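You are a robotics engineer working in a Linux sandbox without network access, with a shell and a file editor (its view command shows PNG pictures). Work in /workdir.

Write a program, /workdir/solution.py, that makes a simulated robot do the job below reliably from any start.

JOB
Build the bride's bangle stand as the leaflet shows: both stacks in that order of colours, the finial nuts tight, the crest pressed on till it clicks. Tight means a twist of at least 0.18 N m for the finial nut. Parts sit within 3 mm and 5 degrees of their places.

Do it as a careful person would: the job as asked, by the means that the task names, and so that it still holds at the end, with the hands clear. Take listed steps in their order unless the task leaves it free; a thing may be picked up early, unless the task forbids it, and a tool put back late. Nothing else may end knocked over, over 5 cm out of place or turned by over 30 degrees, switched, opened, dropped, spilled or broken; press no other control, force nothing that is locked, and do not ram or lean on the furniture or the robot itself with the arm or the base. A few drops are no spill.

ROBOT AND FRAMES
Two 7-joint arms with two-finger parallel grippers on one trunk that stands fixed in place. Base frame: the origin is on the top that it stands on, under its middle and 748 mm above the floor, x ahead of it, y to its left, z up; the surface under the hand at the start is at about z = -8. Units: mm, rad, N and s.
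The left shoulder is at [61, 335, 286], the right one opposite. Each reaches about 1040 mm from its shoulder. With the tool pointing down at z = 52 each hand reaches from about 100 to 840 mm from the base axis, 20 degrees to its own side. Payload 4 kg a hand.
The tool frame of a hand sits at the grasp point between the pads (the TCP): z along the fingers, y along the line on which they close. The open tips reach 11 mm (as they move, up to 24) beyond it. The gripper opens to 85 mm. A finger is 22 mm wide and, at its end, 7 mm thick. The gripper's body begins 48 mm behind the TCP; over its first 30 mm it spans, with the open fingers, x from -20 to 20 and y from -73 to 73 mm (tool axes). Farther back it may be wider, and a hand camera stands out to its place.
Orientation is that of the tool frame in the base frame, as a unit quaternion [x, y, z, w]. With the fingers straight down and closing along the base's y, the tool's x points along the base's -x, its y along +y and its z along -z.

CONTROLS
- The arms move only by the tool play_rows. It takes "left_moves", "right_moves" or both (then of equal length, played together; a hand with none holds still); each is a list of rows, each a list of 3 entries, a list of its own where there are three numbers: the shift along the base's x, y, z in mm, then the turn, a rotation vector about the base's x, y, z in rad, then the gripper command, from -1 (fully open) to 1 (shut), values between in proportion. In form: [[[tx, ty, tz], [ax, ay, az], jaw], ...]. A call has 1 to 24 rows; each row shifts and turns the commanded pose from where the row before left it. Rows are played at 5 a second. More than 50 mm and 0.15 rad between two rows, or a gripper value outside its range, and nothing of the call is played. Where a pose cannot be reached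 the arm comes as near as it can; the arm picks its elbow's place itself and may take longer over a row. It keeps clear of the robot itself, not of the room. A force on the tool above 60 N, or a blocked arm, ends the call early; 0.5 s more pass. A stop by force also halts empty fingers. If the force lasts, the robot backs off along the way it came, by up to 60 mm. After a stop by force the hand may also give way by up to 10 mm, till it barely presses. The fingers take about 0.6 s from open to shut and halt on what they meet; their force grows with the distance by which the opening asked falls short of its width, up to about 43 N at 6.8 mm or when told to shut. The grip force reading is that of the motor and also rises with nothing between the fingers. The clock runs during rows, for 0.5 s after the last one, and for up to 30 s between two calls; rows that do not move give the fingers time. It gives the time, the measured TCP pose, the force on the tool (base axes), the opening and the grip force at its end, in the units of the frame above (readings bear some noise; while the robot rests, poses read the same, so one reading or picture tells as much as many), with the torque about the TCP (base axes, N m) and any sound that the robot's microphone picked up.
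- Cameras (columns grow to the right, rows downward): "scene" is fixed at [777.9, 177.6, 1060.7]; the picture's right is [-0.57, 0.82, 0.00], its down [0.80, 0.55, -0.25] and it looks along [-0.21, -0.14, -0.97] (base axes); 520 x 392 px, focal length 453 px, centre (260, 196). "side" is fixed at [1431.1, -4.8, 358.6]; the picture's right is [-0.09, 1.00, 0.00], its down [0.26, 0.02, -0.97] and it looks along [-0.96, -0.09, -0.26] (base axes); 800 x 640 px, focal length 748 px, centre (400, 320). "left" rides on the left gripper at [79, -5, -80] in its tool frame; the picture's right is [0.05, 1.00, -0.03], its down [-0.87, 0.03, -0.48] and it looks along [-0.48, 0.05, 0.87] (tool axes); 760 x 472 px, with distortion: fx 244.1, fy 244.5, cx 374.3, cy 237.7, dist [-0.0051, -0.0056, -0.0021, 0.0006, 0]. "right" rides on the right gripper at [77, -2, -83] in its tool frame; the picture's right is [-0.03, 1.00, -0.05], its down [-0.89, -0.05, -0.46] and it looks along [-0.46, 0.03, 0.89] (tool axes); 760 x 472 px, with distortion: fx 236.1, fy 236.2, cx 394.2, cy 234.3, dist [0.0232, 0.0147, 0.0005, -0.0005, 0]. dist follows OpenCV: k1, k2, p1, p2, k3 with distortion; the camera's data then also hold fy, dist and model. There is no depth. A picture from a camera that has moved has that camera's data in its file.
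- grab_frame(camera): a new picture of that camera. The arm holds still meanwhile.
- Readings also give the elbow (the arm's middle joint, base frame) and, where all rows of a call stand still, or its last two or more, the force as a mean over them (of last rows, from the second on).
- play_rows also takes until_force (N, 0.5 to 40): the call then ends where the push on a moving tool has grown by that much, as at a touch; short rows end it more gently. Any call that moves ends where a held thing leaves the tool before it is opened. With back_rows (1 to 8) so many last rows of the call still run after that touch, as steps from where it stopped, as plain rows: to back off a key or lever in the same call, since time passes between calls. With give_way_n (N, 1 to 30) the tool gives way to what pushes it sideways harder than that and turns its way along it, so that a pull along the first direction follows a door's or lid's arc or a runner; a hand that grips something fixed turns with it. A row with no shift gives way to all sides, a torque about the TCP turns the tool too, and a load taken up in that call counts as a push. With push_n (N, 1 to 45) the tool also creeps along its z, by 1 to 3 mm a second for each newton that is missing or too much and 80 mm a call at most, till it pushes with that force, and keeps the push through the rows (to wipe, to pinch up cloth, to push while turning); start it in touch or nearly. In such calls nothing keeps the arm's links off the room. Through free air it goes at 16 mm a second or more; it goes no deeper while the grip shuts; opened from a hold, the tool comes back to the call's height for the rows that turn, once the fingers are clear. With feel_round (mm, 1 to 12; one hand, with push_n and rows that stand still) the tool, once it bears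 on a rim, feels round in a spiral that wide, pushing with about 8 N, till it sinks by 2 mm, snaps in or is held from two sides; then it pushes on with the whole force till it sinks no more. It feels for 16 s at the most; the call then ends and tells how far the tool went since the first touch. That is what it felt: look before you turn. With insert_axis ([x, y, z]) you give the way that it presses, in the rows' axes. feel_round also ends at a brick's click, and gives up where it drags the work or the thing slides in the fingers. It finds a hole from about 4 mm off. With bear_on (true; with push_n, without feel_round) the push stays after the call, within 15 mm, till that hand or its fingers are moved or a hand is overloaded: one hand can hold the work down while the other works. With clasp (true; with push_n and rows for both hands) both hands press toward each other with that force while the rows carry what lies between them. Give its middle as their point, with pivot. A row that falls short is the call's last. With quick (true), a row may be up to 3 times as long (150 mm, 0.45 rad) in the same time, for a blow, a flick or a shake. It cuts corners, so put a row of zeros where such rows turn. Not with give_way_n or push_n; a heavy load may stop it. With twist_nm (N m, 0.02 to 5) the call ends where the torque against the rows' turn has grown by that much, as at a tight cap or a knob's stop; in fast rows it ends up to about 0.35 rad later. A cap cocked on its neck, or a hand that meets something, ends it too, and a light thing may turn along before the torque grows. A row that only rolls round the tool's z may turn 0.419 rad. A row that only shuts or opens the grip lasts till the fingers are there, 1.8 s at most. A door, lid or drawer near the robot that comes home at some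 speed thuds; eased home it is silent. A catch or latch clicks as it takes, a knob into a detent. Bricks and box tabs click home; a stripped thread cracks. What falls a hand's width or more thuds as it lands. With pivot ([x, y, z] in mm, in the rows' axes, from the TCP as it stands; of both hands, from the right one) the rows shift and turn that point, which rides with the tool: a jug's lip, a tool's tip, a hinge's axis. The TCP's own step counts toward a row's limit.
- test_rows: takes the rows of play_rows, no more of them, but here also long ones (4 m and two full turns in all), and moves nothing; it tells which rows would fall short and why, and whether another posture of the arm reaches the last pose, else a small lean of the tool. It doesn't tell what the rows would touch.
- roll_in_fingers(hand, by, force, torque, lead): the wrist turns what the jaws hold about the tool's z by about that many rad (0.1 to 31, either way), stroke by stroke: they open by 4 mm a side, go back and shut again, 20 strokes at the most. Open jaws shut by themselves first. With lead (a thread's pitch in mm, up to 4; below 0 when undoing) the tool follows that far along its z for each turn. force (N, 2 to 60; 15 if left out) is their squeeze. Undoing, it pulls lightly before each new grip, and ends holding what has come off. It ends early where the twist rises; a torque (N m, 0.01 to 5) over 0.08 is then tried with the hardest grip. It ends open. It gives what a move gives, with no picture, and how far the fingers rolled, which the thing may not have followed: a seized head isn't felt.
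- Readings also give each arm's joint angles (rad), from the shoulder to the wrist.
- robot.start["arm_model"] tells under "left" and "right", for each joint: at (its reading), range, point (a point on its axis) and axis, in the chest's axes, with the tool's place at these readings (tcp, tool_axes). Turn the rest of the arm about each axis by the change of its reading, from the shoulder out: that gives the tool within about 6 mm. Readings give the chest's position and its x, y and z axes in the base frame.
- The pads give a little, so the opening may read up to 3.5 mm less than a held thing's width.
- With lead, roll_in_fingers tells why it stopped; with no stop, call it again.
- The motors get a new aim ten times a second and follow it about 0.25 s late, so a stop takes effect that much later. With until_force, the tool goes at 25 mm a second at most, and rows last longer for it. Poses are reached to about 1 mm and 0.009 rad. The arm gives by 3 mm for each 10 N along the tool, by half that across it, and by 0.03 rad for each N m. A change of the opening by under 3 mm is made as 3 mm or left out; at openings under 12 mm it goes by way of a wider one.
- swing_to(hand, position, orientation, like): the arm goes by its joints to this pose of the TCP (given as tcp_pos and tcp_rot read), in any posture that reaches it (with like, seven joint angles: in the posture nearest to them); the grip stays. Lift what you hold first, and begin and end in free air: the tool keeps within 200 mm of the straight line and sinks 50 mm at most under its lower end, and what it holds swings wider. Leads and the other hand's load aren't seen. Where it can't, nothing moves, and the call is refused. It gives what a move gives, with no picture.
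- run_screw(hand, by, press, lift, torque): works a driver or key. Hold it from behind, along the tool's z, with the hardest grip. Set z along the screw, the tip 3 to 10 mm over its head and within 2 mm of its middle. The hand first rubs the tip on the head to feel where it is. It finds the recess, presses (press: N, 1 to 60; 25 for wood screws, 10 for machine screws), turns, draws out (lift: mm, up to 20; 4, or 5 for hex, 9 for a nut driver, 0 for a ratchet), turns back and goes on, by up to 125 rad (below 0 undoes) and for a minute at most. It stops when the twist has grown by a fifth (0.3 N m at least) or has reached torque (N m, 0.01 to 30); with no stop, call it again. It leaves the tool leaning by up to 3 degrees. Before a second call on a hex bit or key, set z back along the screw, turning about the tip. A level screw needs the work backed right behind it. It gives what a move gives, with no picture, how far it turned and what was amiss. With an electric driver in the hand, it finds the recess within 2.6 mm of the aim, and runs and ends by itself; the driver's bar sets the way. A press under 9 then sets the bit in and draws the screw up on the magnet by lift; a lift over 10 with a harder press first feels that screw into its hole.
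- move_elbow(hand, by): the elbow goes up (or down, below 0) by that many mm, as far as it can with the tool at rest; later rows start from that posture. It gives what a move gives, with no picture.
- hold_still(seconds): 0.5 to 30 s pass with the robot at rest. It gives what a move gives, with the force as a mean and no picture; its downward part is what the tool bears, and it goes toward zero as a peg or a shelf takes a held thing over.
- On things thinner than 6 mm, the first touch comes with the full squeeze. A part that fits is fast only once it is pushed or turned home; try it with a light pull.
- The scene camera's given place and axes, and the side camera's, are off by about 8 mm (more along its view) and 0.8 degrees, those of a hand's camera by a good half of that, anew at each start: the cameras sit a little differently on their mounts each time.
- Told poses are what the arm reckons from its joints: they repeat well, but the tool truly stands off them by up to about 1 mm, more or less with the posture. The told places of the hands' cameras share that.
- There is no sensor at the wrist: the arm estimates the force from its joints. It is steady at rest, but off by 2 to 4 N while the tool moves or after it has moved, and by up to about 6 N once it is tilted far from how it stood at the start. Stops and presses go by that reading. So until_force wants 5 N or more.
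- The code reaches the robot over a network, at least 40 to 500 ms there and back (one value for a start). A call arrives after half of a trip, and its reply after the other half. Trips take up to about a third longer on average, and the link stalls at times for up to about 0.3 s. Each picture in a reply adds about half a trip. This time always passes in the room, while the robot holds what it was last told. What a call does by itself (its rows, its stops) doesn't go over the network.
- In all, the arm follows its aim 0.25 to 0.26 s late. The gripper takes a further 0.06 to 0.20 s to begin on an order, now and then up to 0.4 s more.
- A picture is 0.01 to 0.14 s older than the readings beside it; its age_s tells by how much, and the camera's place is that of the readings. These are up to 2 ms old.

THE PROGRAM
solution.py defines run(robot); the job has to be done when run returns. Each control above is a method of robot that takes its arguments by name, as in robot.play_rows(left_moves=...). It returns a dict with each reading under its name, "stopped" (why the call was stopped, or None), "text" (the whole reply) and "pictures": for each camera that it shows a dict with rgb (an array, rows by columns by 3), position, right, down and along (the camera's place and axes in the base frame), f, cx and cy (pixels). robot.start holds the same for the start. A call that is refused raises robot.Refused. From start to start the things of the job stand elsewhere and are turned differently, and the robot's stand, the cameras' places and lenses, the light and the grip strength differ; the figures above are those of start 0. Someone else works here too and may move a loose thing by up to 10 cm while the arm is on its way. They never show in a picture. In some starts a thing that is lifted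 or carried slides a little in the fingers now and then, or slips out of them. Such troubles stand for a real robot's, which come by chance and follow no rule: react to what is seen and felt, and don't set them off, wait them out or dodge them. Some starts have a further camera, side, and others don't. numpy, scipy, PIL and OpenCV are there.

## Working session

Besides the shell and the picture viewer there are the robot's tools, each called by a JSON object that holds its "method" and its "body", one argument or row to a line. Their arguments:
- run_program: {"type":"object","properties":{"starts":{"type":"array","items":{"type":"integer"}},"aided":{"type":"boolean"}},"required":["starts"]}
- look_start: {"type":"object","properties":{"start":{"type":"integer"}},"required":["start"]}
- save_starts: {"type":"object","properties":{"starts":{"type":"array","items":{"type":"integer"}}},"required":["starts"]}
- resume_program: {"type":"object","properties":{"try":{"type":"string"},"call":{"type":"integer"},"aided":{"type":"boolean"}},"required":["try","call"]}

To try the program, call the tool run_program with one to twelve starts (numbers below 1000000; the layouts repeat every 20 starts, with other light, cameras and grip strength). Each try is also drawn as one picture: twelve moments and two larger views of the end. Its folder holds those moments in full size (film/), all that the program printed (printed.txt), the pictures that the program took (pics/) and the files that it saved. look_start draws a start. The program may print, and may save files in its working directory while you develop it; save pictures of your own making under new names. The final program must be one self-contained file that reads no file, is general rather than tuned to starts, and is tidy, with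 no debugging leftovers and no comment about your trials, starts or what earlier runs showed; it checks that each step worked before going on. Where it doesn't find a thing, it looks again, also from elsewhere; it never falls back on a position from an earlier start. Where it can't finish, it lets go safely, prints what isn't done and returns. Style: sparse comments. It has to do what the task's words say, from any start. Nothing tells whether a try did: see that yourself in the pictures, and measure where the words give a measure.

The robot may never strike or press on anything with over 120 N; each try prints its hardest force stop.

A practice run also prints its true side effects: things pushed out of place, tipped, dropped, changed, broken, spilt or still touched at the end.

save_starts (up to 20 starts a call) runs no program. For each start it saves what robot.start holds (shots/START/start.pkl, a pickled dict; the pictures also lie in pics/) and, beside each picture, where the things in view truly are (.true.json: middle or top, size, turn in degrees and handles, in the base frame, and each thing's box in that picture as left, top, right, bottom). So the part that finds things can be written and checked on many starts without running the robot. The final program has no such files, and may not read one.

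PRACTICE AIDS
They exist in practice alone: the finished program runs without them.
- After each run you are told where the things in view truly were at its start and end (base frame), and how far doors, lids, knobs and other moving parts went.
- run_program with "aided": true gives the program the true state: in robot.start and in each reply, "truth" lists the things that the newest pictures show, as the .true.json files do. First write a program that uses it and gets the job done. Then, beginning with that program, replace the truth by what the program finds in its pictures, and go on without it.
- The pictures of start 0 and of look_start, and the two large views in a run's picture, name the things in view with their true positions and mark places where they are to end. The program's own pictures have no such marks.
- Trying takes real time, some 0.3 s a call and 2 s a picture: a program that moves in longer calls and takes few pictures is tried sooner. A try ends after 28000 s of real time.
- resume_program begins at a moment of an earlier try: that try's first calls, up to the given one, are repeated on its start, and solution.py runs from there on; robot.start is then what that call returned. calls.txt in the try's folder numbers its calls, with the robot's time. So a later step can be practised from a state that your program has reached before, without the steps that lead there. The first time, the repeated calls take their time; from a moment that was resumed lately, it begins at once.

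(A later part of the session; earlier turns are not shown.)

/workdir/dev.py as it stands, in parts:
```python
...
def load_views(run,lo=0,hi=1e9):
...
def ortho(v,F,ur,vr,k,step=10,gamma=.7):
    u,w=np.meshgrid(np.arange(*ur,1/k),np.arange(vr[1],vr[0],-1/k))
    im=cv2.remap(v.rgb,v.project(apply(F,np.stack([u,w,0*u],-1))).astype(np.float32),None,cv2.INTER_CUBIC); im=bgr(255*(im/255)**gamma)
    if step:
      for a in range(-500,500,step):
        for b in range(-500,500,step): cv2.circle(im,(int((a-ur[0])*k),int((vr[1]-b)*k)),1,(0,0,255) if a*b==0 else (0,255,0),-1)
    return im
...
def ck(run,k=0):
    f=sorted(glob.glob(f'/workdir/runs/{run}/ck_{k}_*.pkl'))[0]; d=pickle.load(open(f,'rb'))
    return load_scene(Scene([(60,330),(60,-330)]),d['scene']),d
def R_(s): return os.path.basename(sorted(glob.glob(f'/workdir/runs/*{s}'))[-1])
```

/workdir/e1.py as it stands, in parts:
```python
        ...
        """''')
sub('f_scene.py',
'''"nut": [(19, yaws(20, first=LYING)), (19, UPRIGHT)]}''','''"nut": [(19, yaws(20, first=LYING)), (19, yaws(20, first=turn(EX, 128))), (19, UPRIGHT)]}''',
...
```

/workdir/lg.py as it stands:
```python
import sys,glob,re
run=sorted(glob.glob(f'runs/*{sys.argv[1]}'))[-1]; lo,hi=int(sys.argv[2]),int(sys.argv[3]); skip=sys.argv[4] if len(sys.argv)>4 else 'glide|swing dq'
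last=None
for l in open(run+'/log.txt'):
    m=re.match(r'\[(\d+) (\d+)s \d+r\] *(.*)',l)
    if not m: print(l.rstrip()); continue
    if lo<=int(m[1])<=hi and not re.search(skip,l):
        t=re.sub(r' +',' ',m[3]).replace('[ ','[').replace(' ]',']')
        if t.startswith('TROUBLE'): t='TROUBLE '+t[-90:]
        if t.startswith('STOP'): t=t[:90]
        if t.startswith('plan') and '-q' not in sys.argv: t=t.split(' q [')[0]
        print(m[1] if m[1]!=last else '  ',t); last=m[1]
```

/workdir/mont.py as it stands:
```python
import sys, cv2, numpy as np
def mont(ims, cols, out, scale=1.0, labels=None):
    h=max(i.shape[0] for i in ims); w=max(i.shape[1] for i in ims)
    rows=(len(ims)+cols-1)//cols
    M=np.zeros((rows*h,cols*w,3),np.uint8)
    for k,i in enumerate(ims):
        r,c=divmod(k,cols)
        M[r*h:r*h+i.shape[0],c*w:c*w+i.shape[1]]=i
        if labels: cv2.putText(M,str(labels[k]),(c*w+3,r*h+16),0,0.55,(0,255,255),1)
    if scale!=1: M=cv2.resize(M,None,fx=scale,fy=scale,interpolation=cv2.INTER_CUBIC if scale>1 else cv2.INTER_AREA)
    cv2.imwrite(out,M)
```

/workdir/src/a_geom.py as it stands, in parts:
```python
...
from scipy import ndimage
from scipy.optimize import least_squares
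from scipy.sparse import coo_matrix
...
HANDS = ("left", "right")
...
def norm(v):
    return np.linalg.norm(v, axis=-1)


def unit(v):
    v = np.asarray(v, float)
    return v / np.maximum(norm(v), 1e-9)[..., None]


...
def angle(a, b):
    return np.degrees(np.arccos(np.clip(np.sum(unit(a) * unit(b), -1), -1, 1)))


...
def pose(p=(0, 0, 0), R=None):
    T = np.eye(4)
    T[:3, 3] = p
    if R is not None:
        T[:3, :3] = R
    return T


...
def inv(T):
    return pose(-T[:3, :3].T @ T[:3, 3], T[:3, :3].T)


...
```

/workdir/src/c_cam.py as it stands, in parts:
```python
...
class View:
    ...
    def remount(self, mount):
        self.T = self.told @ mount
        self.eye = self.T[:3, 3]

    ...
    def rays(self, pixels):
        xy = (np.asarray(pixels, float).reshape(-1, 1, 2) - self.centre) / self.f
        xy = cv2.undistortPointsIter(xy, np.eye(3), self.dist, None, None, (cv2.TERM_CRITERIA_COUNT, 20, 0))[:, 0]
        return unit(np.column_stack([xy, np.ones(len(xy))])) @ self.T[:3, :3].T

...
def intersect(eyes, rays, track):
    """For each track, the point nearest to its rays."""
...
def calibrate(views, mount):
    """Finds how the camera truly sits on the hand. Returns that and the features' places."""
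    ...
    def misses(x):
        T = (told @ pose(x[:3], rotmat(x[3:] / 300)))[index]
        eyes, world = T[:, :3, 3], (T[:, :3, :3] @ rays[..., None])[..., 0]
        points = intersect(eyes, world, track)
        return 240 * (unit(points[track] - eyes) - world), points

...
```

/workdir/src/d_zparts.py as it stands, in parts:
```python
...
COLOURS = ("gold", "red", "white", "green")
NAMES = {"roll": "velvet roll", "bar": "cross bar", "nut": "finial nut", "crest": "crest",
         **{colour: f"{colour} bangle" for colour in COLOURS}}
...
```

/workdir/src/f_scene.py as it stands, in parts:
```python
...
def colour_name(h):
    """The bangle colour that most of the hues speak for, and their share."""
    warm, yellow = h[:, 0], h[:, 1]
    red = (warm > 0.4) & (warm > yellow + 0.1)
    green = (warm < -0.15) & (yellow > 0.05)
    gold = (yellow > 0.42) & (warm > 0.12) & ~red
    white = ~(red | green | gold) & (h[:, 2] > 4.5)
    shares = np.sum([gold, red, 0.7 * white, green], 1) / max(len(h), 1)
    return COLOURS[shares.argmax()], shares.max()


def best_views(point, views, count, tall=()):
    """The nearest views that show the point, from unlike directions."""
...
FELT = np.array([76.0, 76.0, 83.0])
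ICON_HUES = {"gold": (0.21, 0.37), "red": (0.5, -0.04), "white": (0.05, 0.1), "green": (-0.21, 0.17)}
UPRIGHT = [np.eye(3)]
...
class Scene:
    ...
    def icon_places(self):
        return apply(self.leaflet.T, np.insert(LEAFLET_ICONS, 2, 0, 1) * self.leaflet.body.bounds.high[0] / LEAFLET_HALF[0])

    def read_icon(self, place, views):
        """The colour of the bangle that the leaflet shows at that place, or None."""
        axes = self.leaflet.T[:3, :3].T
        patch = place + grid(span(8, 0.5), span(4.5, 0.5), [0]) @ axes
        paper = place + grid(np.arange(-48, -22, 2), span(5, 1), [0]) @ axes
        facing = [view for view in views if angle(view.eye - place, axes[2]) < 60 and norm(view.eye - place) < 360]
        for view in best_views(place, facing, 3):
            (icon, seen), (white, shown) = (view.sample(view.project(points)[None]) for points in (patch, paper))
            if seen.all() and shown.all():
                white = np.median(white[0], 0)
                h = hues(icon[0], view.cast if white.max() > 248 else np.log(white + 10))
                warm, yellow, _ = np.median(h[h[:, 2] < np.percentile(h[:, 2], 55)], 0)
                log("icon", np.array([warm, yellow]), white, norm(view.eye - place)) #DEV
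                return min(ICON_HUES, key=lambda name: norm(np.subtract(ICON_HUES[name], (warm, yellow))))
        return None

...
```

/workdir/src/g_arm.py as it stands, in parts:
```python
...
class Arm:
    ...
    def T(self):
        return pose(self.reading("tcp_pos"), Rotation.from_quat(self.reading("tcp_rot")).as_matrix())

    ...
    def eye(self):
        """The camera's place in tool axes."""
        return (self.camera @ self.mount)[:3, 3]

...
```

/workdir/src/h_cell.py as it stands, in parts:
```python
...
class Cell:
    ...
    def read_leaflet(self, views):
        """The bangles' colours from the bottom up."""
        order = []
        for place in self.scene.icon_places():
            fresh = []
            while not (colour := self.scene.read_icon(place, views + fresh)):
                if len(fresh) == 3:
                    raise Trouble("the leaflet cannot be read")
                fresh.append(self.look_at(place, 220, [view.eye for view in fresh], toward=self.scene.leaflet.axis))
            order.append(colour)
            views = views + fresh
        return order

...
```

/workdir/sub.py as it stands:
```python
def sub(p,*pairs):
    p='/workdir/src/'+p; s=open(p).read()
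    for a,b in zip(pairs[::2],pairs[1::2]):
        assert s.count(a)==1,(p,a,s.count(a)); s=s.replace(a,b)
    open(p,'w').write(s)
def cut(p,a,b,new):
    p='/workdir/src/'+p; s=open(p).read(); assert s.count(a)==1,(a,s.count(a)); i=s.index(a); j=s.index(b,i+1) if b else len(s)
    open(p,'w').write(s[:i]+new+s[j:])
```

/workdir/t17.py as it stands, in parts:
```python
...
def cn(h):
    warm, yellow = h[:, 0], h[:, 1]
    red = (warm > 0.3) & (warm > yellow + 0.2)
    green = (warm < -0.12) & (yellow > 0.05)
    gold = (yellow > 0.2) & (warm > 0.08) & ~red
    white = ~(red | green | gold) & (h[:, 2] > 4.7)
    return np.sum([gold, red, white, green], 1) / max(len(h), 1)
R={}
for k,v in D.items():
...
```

```bash
cd /workdir && cat > t18.py <<'EOF'
from dev import *
rows=[]
for s in ('44','46','48','47'):
    run=R_('start'+s); S,d=ck(run); V=list(load_views(run,0,d['call']).values()); ims=[]
    for place in S.icon_places():
        axes=S.leaflet.T[:3,:3].T
        fc=[v for v in V if angle(v.eye-place,axes[2])<60 and norm(v.eye-place)<360]
        v=best_views(place,fc,1)[0]
        ims.append(ortho(v,pose(place,S.leaflet.T[:3,:3]),(-72,14),(-80,12),2.2,0,1.0))
    rows.append(np.hstack(ims))
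cv2.imwrite('v/a.png',np.vstack(rows))
EOF
python3 t18.py
```

```text
(no output)
```

View /workdir/v/a.png

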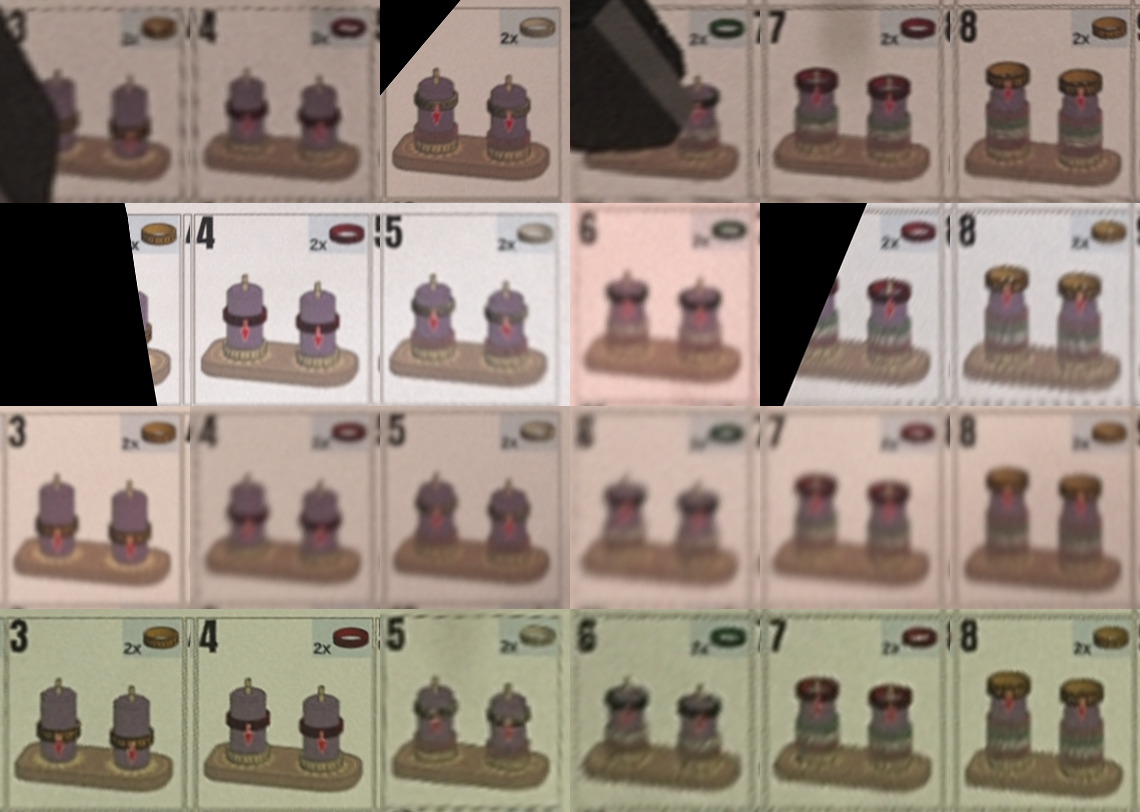

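```bash
cd /workdir && cat > e3.py <<'EOF'
from sub import *
cut('f_scene.py','''    red = (warm > 0.4)''','''    return COLOURS[shares''','''    red = (warm > 0.3) & (warm > yellow + 0.2)
    green = (warm < -0.12) & (yellow > 0.05)
    gold = (yellow > 0.2) & (warm > 0.05) & ~red
    white = ~(red | green | gold) & (h[:, 2] > 4.6)
    shares = np.sum([gold, red, 0.7 * white, green], 1) / max(len(h), 1)
''')
sub('f_scene.py','''"""The colour of the bangle that the leaflet shows at that place, or None."""''','''"""The hue of the bangle that the leaflet shows at that place, or None."""''',
'norm(view.eye - place) < 360]','norm(view.eye - place) < 310]',
'''                return min(ICON_HUES, key=lambda name: norm(np.subtract(ICON_HUES[name], (warm, yellow))))''','''                return warm, yellow''',
'''ICON_HUES = {"gold": (0.21, 0.37), "red": (0.5, -0.04), "white": (0.05, 0.1), "green": (-0.21, 0.17)}''',
'''ICON_HUES = {"gold": (0.2, 0.3), "red": (0.43, -0.06), "white": (0.04, 0.09), "green": (-0.18, 0.13)}''')
sub('h_cell.py','''        """The bangles' colours from the bottom up."""
        order = []''','''        """The bangles' colours from the bottom up."""
        icons = []''','(colour := self','(hue := self','''            order.append(colour)
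            views = views + fresh
        return order''','''            icons.append(hue)
            views = views + fresh
        unlike = norm(np.array(icons)[:, None] - [ICON_HUES[colour] for colour in PAIRS]) ** 2
        return [PAIRS[k] for k in linear_sum_assignment(unlike)[1]]''')
sub('a_geom.py','import least_squares','import least_squares, linear_sum_assignment')
sub('d_zparts.py','''NAMES = {''','''PAIRS = ("gold", "gold", "red", "red", "white", "green")
NAMES = {''')
EOF
python3 e3.py; python3 lg.py 013_start45 95 300 | cut -c1-190
```

```text
100 hold roll 0.6 [-0.53 -0.18 -0.49] [-0.01 -0.38 -0.] 0.59 [-0.59 -0.18 -0.46] [-0. -0.32 -0.01] 
103 hold roll 0.58 [0.37 -0.37 0.47] [-0.05 0.34 -0.01] 0.58 [0.2 -0.36 0.66] [-0.04 0.49 -0.01] 
   base 0.6 [-0.2 1.42 0.09] 0.07
108 lower [-0.37 -0.03 0.6] [-0.1 -2.2 0.5] 48.0
109 lower [0.4 -0.1 0.7] [0.5 -1. 1.] 48.0
114 sits 0.69 [-0.2 -0.45 0.59] 0.41
   seen roll [546.16 107.42 62.14] [-0.01 0. 1.] q 0.69 foot 20.77 [0.19 -0.39 3.74] 0.0 1
   == checkpoint 1
   == velvet roll 2
122 seen roll [444.26 -241.45 41.35] [0. 0. 1.] q 0.77 foot 0.11 [0.15 -0.3 3.93] 0.0 2
   plan roll right cost 1.48 slack 15.0 take [444.26 -241.45 75.49] [-0.87 -0.5 0.] 0.0 leave [442.54 116.92 95.7] 0.0
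124 lower [-0.46 -0.45 0.61] [1.2 0.1 1.4] 64.0
125 grip roll 48.7 48.8 49.0 [-0.46 -0.45 0.71] [1.3 -0.1 1.3]
126 STOP play_rows stopped in row 4 (right hand): the held thing left the tool; the commanded 
   TROUBLE ipped out of the fingers") <run_path>.Slipped: the velvet roll slipped out of the fingers 
137 seen roll [441.63 -234.65 162.59] [0.77 -0.36 0.52] q 0.14 foot 126.6 [0.24 0.11 5.01] 0.55 3
   seen roll [448.47 -241.02 43.24] [-0. 0. 1.] q 0.69 foot 2.01 [0.15 -0.31 3.88] 0.01 4
   sought roll [444.5 -242.38 2.64] found
142 seen roll [449.95 -241.75 41.58] [-0. -0. 1.] q 0.75 foot 0.35 [0.17 -0.29 3.88] 0.0 2
   plan roll right cost 1.56 slack 15.0 take [449.95 -241.75 75.73] [-0.87 0.5 0.] 0.0 leave [442.54 116.92 95.7] 0.0
144 lower [-0.35 -0.15 -0.93] [0.2 0.9 1.7] 63.6
145 grip roll 48.7 48.8 49.1 [-0.45 0.05 -0.53] [-0.6 0.7 1.8]
146 STOP play_rows stopped in row 4 (right hand): the held thing left the tool; the commanded 
   TROUBLE ipped out of the fingers") <run_path>.Slipped: the velvet roll slipped out of the fingers 
158 seen roll [440.97 -232.71 156.19] [-0.58 -0.06 0.81] q 0.24 foot 113.07 [0.14 0.01 5.02] 0.52 3
   seen roll [450.37 -243.13 42.24] [-0. 0. 1.] q 0.65 foot 1.0 [0.17 -0.3 3.91] 0.01 4
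   seen roll [506.86 -3.47 92.75] [-0.3 -0.65 0.7] q 0.31 foot 51.77 [0.22 -0.15 3.88] 0.14 3
   sought roll [449.92 -241.31 2.64] found
163 seen roll [450.02 -242.94 41.5] [0. -0. 1.] q 0.72 foot 0.27 [0.18 -0.28 3.89] 0.0 2
   plan roll right cost 1.52 slack 15.0 take [450.02 -242.94 75.65] [-1. 0. 0.] 0.0 leave [442.54 116.92 95.7] 0.0
165 lower [-0.12 0.94 -0.25] [0.6 1.1 0.9] 63.6
166 grip roll 48.7 48.8 48.5 [-0.22 0.94 -0.05] [0.4 0.6 0.7]
171 hold roll 0.58 [-0.65 -1. -0.47] [-0.13 -0.79 0.] 0.58 [-1.29 -1.22 -0.07] [-0.31 -0.05 0.] 
173 hold roll 0.57 [-0.09 -0.5 -0.03] [-0.16 0.03 0.] 0.58 [-0.29 -0.62 0.12] [-0.25 0.23 -0.] 
   base 0.35 [-0.54 0.63 -0.06] 0.25
176 lower [0.37 0.61 -0.07] [1.8 0. 0.9] 48.8
177 lower [-0.1 -0.5 0.73] [-0.5 1.5 -1.1] 48.8
182 sits 0.36 [0.06 0.83 0.17] 1.77
   seen roll [442.09 118.61 61.65] [0.01 0.03 1.] q 0.36 foot 19.85 [0.14 -0.19 3.72] 0.05 1
185 sits 0.27 [0.09 1.13 0.77] 1.27
   seen roll [442.12 118.91 62.26] [0.01 0.02 1.] q 0.27 foot 20.62 [0.15 -0.23 3.75] 0.05 2
188 sits 0.31 [0.06 0.51 -0.92] 0.61
   seen roll [442.08 118.28 60.57] [0.01 0.01 1.] q 0.31 foot 19.13 [0.14 -0.24 3.75] 0.04 3
   TROUBLE does not sit in its place") <run_path>.Trouble: the velvet roll does not sit in its place 
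199 seen roll [441.94 117.92 52.68] [0. -0. 1.] q 0.56 foot 11.44 [0.15 -0.27 3.83] 0.03 4
   seen roll [441.98 117.91 52.65] [-0. 0. 1.] q 0.56 foot 11.41 [0.16 -0.26 3.8] 0.01 4
   seen roll [633.04 362.29 50.63] [-0.22 -0.55 0.8] q 0.3 foot 7.57 [0.35 -0.11 4.48] 0.41 3
   seen roll [537.74 329.2 -14.71] [-0.26 -0.66 0.71] q 0.47 foot -55.75 [0.35 -0.12 4.27] 0.46 4
   sought roll [442.27 118.05 2.64] found
205 seen roll [442.76 118.29 52.56] [-0. -0. 1.] q 0.67 foot 11.32 [0.16 -0.27 3.88] 0.0 2
   plan roll right cost 1.78 slack 15.0 take [442.76 118.29 86.7] [-0.87 -0.5 -0.] 0.0 leave [442.03 117.77 95.63] 0.0
207 lower [0.14 -0.19 0.3] [-1.7 1.4 1.] 63.6
208 grip roll 48.7 47.5 39.0 [-0.56 -0.29 1.] [-2.1 0.3 2.1]
212 hold roll 0.6 [-0.98 -0.69 -0.37] [-0.02 -1.67 0.01] 0.61 [-0.18 -0.9 -1.1] [-0.16 -2.51 0.] 
214 hold roll 0.59 [-0.07 -0.81 -0.36] [0.02 0.56 0.] 0.59 [-0.28 -0.93 -0.22] [-0.06 0.85 -0.] 
   base 0.37 [0.42 0.53 -0.06] 0.06
218 lower [-0.15 0.15 0.24] [0.8 0.7 -0.3] 47.5
219 lower [0.2 0.2 0.93] [-0.6 2.6 -1.4] 47.5
224 sits 0.38 [0.99 1.32 0.17] 1.68
   seen roll [443.44 119.67 61.6] [0.02 0.02 1.] q 0.38 foot 19.83 [0.15 -0.22 3.75] 0.05 1
227 sits 0.26 [0.97 1.3 0.22] 1.59
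   seen roll [443.42 119.65 61.65] [0.02 0.02 1.] q 0.26 foot 19.91 [0.17 -0.21 3.72] 0.05 2
230 sits 0.26 [-0.22 0.38 -0.43] 1.2
   seen roll [442.23 118.73 61.] [-0.02 -0.01 1.] q 0.26 foot 19.37 [0.16 -0.23 3.75] 0.05 3
   TROUBLE does not sit in its place") <run_path>.Trouble: the velvet roll does not sit in its place 
241 seen roll [441.22 118.32 53.06] [-0. 0. 1.] q 0.56 foot 11.82 [0.16 -0.27 3.83] 0.03 4
   seen roll [441.25 118.3 52.98] [-0. 0. 1.] q 0.56 foot 11.74 [0.15 -0.28 3.83] 0.02 4
   sought roll [442.59 118.99 2.64] found
246 seen roll [441.08 113.85 52.5] [0. -0. 1.] q 0.71 foot 11.27 [0.19 -0.29 3.83] 0.0 2
   plan roll right cost 1.94 slack 15.0 take [441.08 113.85 86.65] [1. -0. -0.] 0.0 leave [442.45 118.35 95.57] 0.0
248 lower [0.32 0.35 -0.75] [0.5 -0.7 1.5] 64.0
249 grip roll 48.7 47.5 39.2 [0.92 0.45 -0.25] [0. 0.1 1.2]
253 hold roll 0.59 [-0.89 -1.46 -0.76] [0.1 -1.21 0.01] 0.58 [-2.15 -1.68 -0.02] [-0.14 0.39 0.01] 
256 hold roll 0.58 [-0.07 -0.5 0.17] [0.01 -0.31 0.01] 0.59 [0.14 -0.49 0.03] [0.03 -0.53 0.01] 
   base 0.39 [-1.12 -1.99 -0.08] 0.93
258 lower [0.84 -0.51 -0.48] [0.7 -0.9 0.2] 47.5
259 STOP play_rows stopped in row 3 (right hand): the force on the tool changed by as much as 
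   lower [0.2 0.4 106.91] [-1.3 1.1 -1.8] 47.5
   NOT HOME
265 hold roll 0.57 [-0.57 0.26 0.] [-0.1 -1.48 -0.01] 0.57 [-0.38 0.26 -0.15] [-0.1 -1.71 -0.01] 
268 hold roll 0.57 [-0.17 -0.11 -0.21] [0.1 0.05 -0.] 0.57 [-0.41 -0.1 -0.04] [0.09 0.31 0.01] 
   base 0.37 [1.89 -1.41 -0.04] 0.33
270 lower [0.6 0.32 -0.38] [0.8 0.5 -0.7] 47.5
271 STOP play_rows stopped in row 3 (right hand): the force on the tool changed by as much as 
   lower [0.1 0.3 107.32] [-0.8 1. 0.5] 47.5
   NOT HOME
276 hold roll 0.57 [-0.62 0.46 0.06] [-0.12 -1.7 -0.01] 0.57 [-0.8 0.45 0.2] [-0.12 -1.57 -0.01] 
279 hold roll 0.56 [0.18 -0.11 0.38] [0.12 0.14 0.02] 0.56 [-0.76 -0.07 1.2] [0.24 1.09 0.03] 
   base 0.38 [-0.84 0.78 -0.12] 0.31
285 lower [-0.24 0.08 -0.33] [-1.3 0.2 -0.7] 47.5
286 STOP play_rows stopped in row 3 (right hand): the force on the tool changed by as much as 
   lower [0.1 0. 106.26] [1.5 0.3 -0.6] 47.5
   NOT HOME
287 TROUBLE es not go into its place") <run_path>.Trouble: the velvet roll does not go into its place 
291 hold roll 0.56 [-0.79 0.15 -0.06] [-0.09 -1.93 -0.02] 0.56 [-0.52 0.21 -0.29] [-0.01 -2.32 0.] 
293 lower [-0.01 0.32 0.51] [0.2 1. -0.4] 47.5
299 seen green [532.45 -73.84 -0.28] [-0. -0. 1.] q 0.51 foot 0.27 [-0.23 0.12 4.4] 0.65 2
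   seen roll [489. 4.55 33.53] [0. 0. 1.] q 0.77 foot -7.71 [0.16 -0.32 3.91] 0.0 2
   seen green [528.7 -76.98 -1.41] [-0. -0. 1.] q 0.64 foot -0.86 [-0.38 0.28 4.68] 0.93 2
   seen gold [636.38 -123.8 2.4] [0. 0. 1.] q 0.68 foot 1.1 [0.28 0.39 4.4] 0.34 2
   seen green [613.06 -46.02 0.31] [-0. -0. 1.] q 0.64 foot 0.87 [-0.39 0.33 4.64] 0.97 2
   seen green [528.7 -76.98 -1.42] [-0. -0. 1.] q 0.64 foot -0.86 [-0.38 0.28 4.69] 0.93 2
   plan roll right cost 1.31 slack 15.0 take [489. 4.55 67.67] [0.87 -0.5 -0.] 0.0 leave [442.31 114.9 95.33] 0.0
```

```bash
cd /workdir && grep -h "mount" runs/013_start4[0-9]/log.txt | sed 's/^\[[^]]*\] *//; s/  */ /g' | cut -c1-150; sed -n 110,170p src/c_cam.py
```

```text
mount left [ 2.4 -1.69 2.11 0.02 -2. -1.11] 1940 0.14
mount right [ 3.5 -0.23 4.87 -0.44 -0.11 0.66] 2460 0.16
mount left [ 2.47 -1.67 1.82 -0.03 -2. -1.14] 3010 0.17
mount right [ 3.47 -0.26 4.85 -0.48 -0.09 0.64] 3230 0.19
mount left [-3.3 3.25 -0.17 -0.8 0.31 -2.34] 2328 0.09
mount right [ 1.66 -0.02 -12.44 1.07 -2.16 1.18] 1705 0.11
mount left [-3.44 3.32 -0.24 -0.74 0.33 -2.3 ] 3123 0.11
mount right [ 1.61 0.03 -12.56 1.04 -2.07 1.14] 2128 0.15
mount left [-0.91 3.06 -6.24 -1.48 -0.1 -0.88] 2355 0.15
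mount right [ 3.74 0.63 -2.6 -3.1 -0.7 -0.83] 1545 0.09
mount left [-0.91 2.99 -6.24 -1.47 -0.08 -0.85] 3136 0.17
mount right [ 3.77 0.7 -2.6 -3.08 -0.68 -0.84] 2159 0.12
mount left [-3.06 4.3 -0.39 -1.67 -1.28 0.8 ] 2108 0.1
mount right [ 0.13 -5.23 -4. 0.71 -0.22 2.99] 1317 0.41
mount left [-3.02 4.07 -0.33 -1.75 -1.33 0.78] 2887 0.12
mount right [ 0.18 -5.33 -3.87 0.91 -0.12 2.54] 2020 0.5
mount left [ 2.22 -0.46 -3.45 0.91 2.35 -0.62] 1945 0.18
mount right [ 4.76 -1.16 5.69 0.25 -0.16 0.37] 1875 0.21
mount left [ 2.04 -0.47 -3.66 0.92 2.36 -0.49] 2875 0.21
mount right [ 4.83 -1.17 5.64 0.25 -0.16 0.24] 2322 0.23
mount left [-0.75 7.13 -4.95 -1.51 -1.49 1.86] 1925 0.11
mount right [-0.57 -0.64 2.61 -1.11 -1.43 -2.73] 2039 0.1
mount left [-0.78 7.35 -4.88 -1.45 -1.45 1.78] 2561 0.16
mount right [-0.42 -0.61 2.67 -1.1 -1.41 -2.83] 2987 0.13
mount left [ 2.02 0.64 -0.3 0.26 1.43 0.49] 1278 0.2
mount right [-2.96 -1.7 3.76 1.61 0.33 -2.15] 1602 0.15
mount left [ 1.6 1.04 -0.5 0.4 1.75 0.51] 1600 0.25
mount right [-3.01 -1.54 3.29 1.58 0.34 -2.21] 2151 0.18
mount left [ 0.02 2.07 4.1 -2.91 0.38 2.92] 2354 0.17
mount right [-2.02 -6.8 0.25 -0.45 -0.76 3.01] 2162 0.14
mount left [-0.06 2.03 4.14 -2.92 0.4 2.99] 3045 0.18
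mount right [-2.06 -7.19 0.08 -0.61 -0.78 3.08] 2563 0.16

def link_landmarks(views, slack):
    """Tracks of features seen in several views: view index, track index and ray of each sighting."""
    marks = [view.marks for view in views]
    first = np.cumsum([0] + [len(m[0]) for m in marks])
    links = []
    for i, j in itertools.combinations(range(len(views)), 2):
        base = views[j].eye - views[i].eye
        if norm(base) < 30 or min(len(marks[i][0]), len(marks[j][0])) < 5:
            continue
        a, b = marks[i][0] @ views[i].T[:3, :3].T, marks[j][0] @ views[j].T[:3, :3].T
        unlike = np.sqrt(np.maximum(2 - 2 * unit(np.sqrt(marks[i][1])) @ unit(np.sqrt(marks[j][1])).T, 0))
        unlike[abs(unit(np.cross(a, base)) @ b.T) > slack] = 0.6
        best, rows = unlike.argmin(1), np.arange(len(a))
        second = np.partition(unlike, 1, 1)[:, 1]
        good = (unlike.argmin(0)[best] == rows) & (unlike[rows, best] < np.minimum(0.75 * second, 0.4))
        links.append(np.column_stack([first[i] + rows[good], first[j] + best[good]]))
    links = np.concatenate(links)
    graph = coo_matrix((np.ones(len(links)), links.T), shape=(first[-1],) * 2)
    track = connected_components(graph, directed=False)[1]
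    index = np.repeat(np.arange(len(views)), np.diff(first))
    rays = np.concatenate([m[0] for m in marks])
    return index, track, rays


def calibrate(views, mount):
    """Finds how the camera truly sits on the hand. Returns that and the features' places."""
    x = np.concatenate([mount[:3, 3], 300 * rotvec(mount[:3, :3])])
    told = np.array([view.told for view in views])

    def misses(x):
        T = (told @ pose(x[:3], rotmat(x[3:] / 300)))[index]
        eyes, world = T[:, :3, 3], (T[:, :3, :3] @ rays[..., None])[..., 0]
        points = intersect(eyes, world, track)
        return 240 * (unit(points[track] - eyes) - world), points

    for view in views:
        if not hasattr(view, "marks"):
            view.marks = landmarks(view)
    for slack, limit in ((0.05, 7.0), (0.012, 1.8)):
        index, track, rays = link_landmarks(views, slack)
        keep = np.bincount(track)[track] > 1
        for cut in (4 * limit, limit, None):
            keep &= np.bincount(track, keep)[track] > 1
            index, rays, track = index[keep], rays[keep], np.unique(track[keep], return_inverse=True)[1]
            if len(track) < 60:
                raise Trouble("too few features to find the camera's place")
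            keep = norm(misses(x)[0]) < (cut or np.inf)
        x = least_squares(lambda x: np.append(misses(x)[0], 0.1 * x), x, loss="soft_l1", f_scale=0.4).x
        mount = pose(x[:3], rotmat(x[3:] / 300))
        for view in views:
            view.remount(mount)
    miss, points = misses(x)
    calibrate.info = (x, len(track), np.median(norm(miss)), index, track, rays) #DEV
    return mount, points[np.bincount(track) > 2]
```

```bash
cd /workdir && cat > t19.py <<'EOF'
from dev import *
run=R_('start45'); S,d=ck(run); V=[v for v in load_views(run,0,d['call']).values() if v.rec['hand']=='right']
print([v.n for v in V],V[0].f,V[0].centre,V[0].dist)
m=inv(V[0].told)@V[0].T
for i in range(3):
    m,p=calibrate(V,m); x,n,r,index,track,rays=calibrate.info; print(x,n,r)
T=np.array([v.T for v in V])[index]; eyes,world=T[:,:3,3],(T[:,:3,:3]@rays[...,None])[...,0]; P=intersect(eyes,world,track); miss=240*(unit(P[track]-eyes)-world)
for k,v in enumerate(V): print(v.n,(index==k).sum(),np.median(norm(miss[index==k])).round(2),np.median(miss[index==k],0),v.rec['T'][:3,3],v.rec['q'])
EOF
python3 t19.py; grep -h age_s runs/013_start45/pics/*right.json | head -3 | cut -c1-400
```

```text
[32, 35, 38, 41, 44, 47, 50, 53, 56, 59, 61, 63, 66] [202.1 201.7] [385.3 231.8] [ 0.03 -0.01 -0.   -0.    0.  ]
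[  2.44  -4.15 -13.7    0.06  -0.79   2.6 ] 2095 0.2264936357473905
[  2.46  -4.18 -13.69   0.04  -0.8    2.6 ] 2103 0.22536569877516127
[  2.46  -4.18 -13.69   0.04  -0.8    2.6 ] 2103 0.22536028226363392
32 234 0.21 [ 0.   -0.01  0.01] [ 451.  -130.9  330.1] [ 0.09  0.36 -0.56  1.4   0.19  1.43  2.5 ]
35 175 0.19 [ 0.   -0.02  0.02] [ 619.5 -168.6  330. ] [ 0.21  0.51 -0.35  1.2   0.47  1.28  2.1 ]
38 256 0.14 [0.02 0.   0.02] [ 530.  -380.1  330.1] [-0.46  0.58 -0.31  1.09 -0.16  1.7   2.1 ]
41 60 0.49 [-0.    0.02 -0.07] [ 420.5 -320.1  330.2] [ 0.12  0.26 -0.24  1.56  0.38  1.55  0.9 ]
44 56 0.35 [ 0.03  0.02 -0.03] [ 361.1 -449.4  329.9] [-0.23  0.14  0.02  1.65  0.14  1.5   0.75]
47 249 0.22 [ 0.   -0.01 -0.01] [ 359.9 -169.6  330.1] [ 0.25  0.21 -0.17  1.57 -0.08  1.54 -0.59]
50 164 0.22 [-0.02  0.01  0.01] [ 449.1 -230.9  330.8] [ 0.24  0.22 -0.01  1.53 -0.01  1.39 -1.2 ]
53 236 0.15 [-0.   -0.01 -0.01] [580.3 -40.1 329.6] [ 0.7   0.67 -0.    0.9   0.38  1.54 -1.5 ]
56 102 0.29 [-0.03  0.   -0.01] [547.   38.7 142.6] [ 0.61  0.85 -0.08  1.08  0.07  1.21 -1.74]
59 154 0.33 [0.   0.01 0.01] [516.8  22.3 142.8] [ 0.71  0.77  0.1   1.25 -0.08  1.12 -2.48]
61 165 0.37 [-0.02  0.02  0.01] [ 529.8 -104.6  142.6] [ 0.51  0.65  0.11  1.49 -0.09  1.01 -2.25]
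63 164 0.3 [-0.02  0.   -0.02] [553.4 -81.  137.3] [ 0.46  0.73 -0.02  1.36  0.02  1.06 -1.95]
66 88 0.33 [ 0.03  0.04 -0.01] [395.1 112.3 159.7] [ 0.8   0.72 -0.22  1.31  0.15  1.13 -1.66]
{"position": [362.6, -110.3, 367.5], "right": [0.0246, 0.9984, 0.0522], "down": [0.9193, -0.043, 0.3913], "along": [0.3929, 0.0383, -0.9189], "f": 202.1, "cx": 385.8, "cy": 232.3, "fy": 201.7, "dist": [0.0305, -0.0069, -0.0004, -0.001, 0], "model": "radial", "age_s": 0.032}
{"position": [367.9, -129.4, 407.3], "right": [0.0251, 0.9983, 0.0538], "down": [0.9183, -0.0444, 0.3935], "along": [0.3952, 0.0396, -0.9177], "f": 202.1, "cx": 385.8, "cy": 232.3, "fy": 201.7, "dist": [0.0305, -0.0069, -0.0004, -0.001, 0], "model": "radial", "age_s": 0.025}
{"position": [525.6, -122.9, 374.4], "right": [0.4253, 0.9032, 0.0588], "down": [0.6466, -0.3486, 0.6786], "along": [0.6333, -0.2505, -0.7322], "f": 202.1, "cx": 385.8, "cy": 232.3, "fy": 201.7, "dist": [0.0305, -0.0069, -0.0004, -0.001, 0], "model": "radial", "age_s": 0.025}
```

```bash
cd /workdir && cat > e4.py <<'EOF'
from sub import *
sub('c_cam.py','''        x = least_squares(lambda x: np.append(misses(x)[0], 0.1 * x), x, loss="soft_l1", f_scale=0.4).x
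''','''        for spread in np.geomspace(limit / 2, 0.4, 8):
            miss = misses(x)[0].ravel()
            J = np.array([misses(x + step)[0].ravel() - miss for step in 0.1 * np.eye(6)]) / 0.1
            weighted = J * (norm(J.T) < 5) / (1 + (miss / spread) ** 2)
            x = x - np.linalg.solve(weighted @ J.T + 0.01 * np.eye(6), weighted @ miss + 0.01 * x)
''')
sub('a_geom.py','import least_squares, linear_sum_assignment','import linear_sum_assignment')
EOF
python3 e4.py; grep -n least_squares src/*.py; cat > t19.py <<'EOF'
from dev import *
for s in sys.argv[1:]:
  run=R_('start'+s); S,d=ck(run); A=load_views(run,0,d['call']).values()
  for hand in HANDS:
    V=[v for v in A if v.rec['hand']==hand]
    for v in V: v.remount(np.eye(4))
    t=time.time(); m,p=calibrate(V[:8],np.eye(4)); a=calibrate.info[:3]; m,p=calibrate(V,m); print(s,hand,a[0],a[1],round(a[2],2),calibrate.info[0],round(calibrate.info[2],2),round(time.time()-t,1))
EOF
python3 t19.py 45 48 41 46
```

```text
45 left [-3.08  4.37 -0.44 -1.65 -1.29  0.83] 2034 0.1 [-2.95  3.99 -0.12 -1.73 -1.37  0.81] 0.13 6.5
45 right [  2.52  -4.16 -13.68   0.05  -0.78   2.5 ] 1462 0.15 [  2.51  -4.39 -13.5    0.01  -0.75   2.44] 0.21 3.9
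48 left [ 2.11  0.64 -0.26  0.26  1.39  0.51] 1269 0.2 [ 1.61  1.12 -0.58  0.38  1.78  0.52] 0.26 3.3
48 right [-2.94 -1.64  3.61  1.6   0.32 -2.15] 1678 0.14 [-2.97 -1.6   3.32  1.55  0.34 -2.23] 0.17 4.2
41 left [-3.38  3.28 -0.09 -0.77  0.32 -2.31] 2265 0.09 [-3.42  3.35 -0.21 -0.75  0.34 -2.28] 0.13 7.4
41 right [  1.68   0.04 -12.48   1.09  -2.16   1.15] 1684 0.1 [  1.62  -0.07 -12.43   1.02  -2.07   1.11] 0.15 3.9
46 left [ 2.25 -0.49 -3.48  0.92  2.36 -0.64] 1964 0.18 [ 2.08 -0.61 -3.47  0.91  2.3  -0.41] 0.18 5.6
46 right [ 4.72 -1.17  5.7   0.25 -0.13  0.39] 1887 0.21 [ 4.75 -1.2   5.64  0.21 -0.11  0.31] 0.23 3.9
```

```bash
cd /workdir && python3 lg.py 013_start47 455 665 | grep -v "seen \(red\|gold\|white\|green\)" | cut -c1-170 | awk '!/seen bar/ || $0 ~ /q 0\.[3-9]/' | head -60; cat ov.py
```

```text
456 seen bar [448.82 216.16 18.87] [-0. -0. 1.] q 0.73 foot 17.99 [0.28 0.34 4.61] 0.35 2
   plan bar left cost 1.59 slack 15.0 take [448.82 216.16 39.08] [0.99 -0.17 0.] 0.0 leave [484.35 -96.74 138.83] 0.0
460 lower [0.58 -0.26 0.12] [-0.7 0.4 -0.3] 42.8
461 grip bar 27.25 27.2 28.2 [0.48 -0.16 0.42] [-1.2 -0.2 1.]
464 STOP play_rows stopped in row 5 (left hand): the held thing left the tool; the commanded p
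   SLIPPED [456.4 152.25 79.37]
465 TROUBLE slipped out of the fingers") <run_path>.Slipped: the cross bar slipped out of the fingers 
   sought bar [456.4 152.25 5.99] not found
   wide search bar
   wide search bar
553 seen bar [539.76 -82.87 17.36] [-0.14 -0.06 0.99] q 0.34 foot 13.54 [0.16 0.39 4.72] 0.38 2
   REARRANGE bar
   TROUBLE {NAMES[kind]} is not where it was") <run_path>.Trouble: the cross bar is not where it was 
572 seen bar [538.73 -85.9 15.45] [-0.25 -0.1 0.96] q 0.3 foot 9.32 [0.17 0.48 4.81] 0.6 4
   sought bar [539.83 -83.8 5.99] not found
   wide search bar
   seen bar [534.33 -74.54 13.46] [-0. -0. 1.] q 0.32 foot 12.58 [0.32 0.4 4.47] 0.4 3
   REARRANGE bar
   TROUBLE {NAMES[kind]} is not where it was") <run_path>.Trouble: the cross bar is not where it was 
   sought bar [533.57 -74.17 5.99] not found
   wide search bar
652 seen bar [538.27 -85.27 12.37] [-0. -0. 1.] q 0.32 foot 11.49 [0.28 0.41 4.56] 0.41 4
   seen bar [533.73 -62.59 16.31] [0. 0. 1.] q 0.3 foot 15.43 [0.25 0.42 4.56] 0.41 3
   REARRANGE bar
   TROUBLE {NAMES[kind]} is not where it was") <run_path>.Trouble: the cross bar is not where it was 
# ov.py RUN kind lo hi [half] : overlays of things of that kind (as logged with the NEXT view) 
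from dev import *
run,kind,lo,hi=sys.argv[1],sys.argv[2],int(sys.argv[3]),int(sys.argv[4]); half=float(sys.argv[5]) if len(sys.argv)>5 else 50; size=int(sys.argv[6]) if len(sys.argv)>6 else 400
V=load_views(run,lo,hi); ims=[];lab=[]
for n,v in V.items():
    r=v.rec; kit=make_kit(r['size']); th=[Thing(k,kit[k],T) for k,T in r['things'] if k in kit]
    held=[Thing(r['load'],kit[r['load']],r['T']@r['hold'])] if r['load'] else []
    c=[t for t in held+th if kind in(t.kind,family(t.kind))]
    if not c: continue
    t=min(c,key=lambda t:norm(t.middle-apply(r['T'],60*EZ)))
    near=[t]+[o for o in held+th if o is not t and norm(o.middle-t.middle)<half+o.reach]
    ims.append(overlay(v,near,t.middle,half,size)); lab.append(n)
mont(ims,min(len(ims),max(1,1300//size)),'v/a.png',labels=lab); print(r['size'])
```

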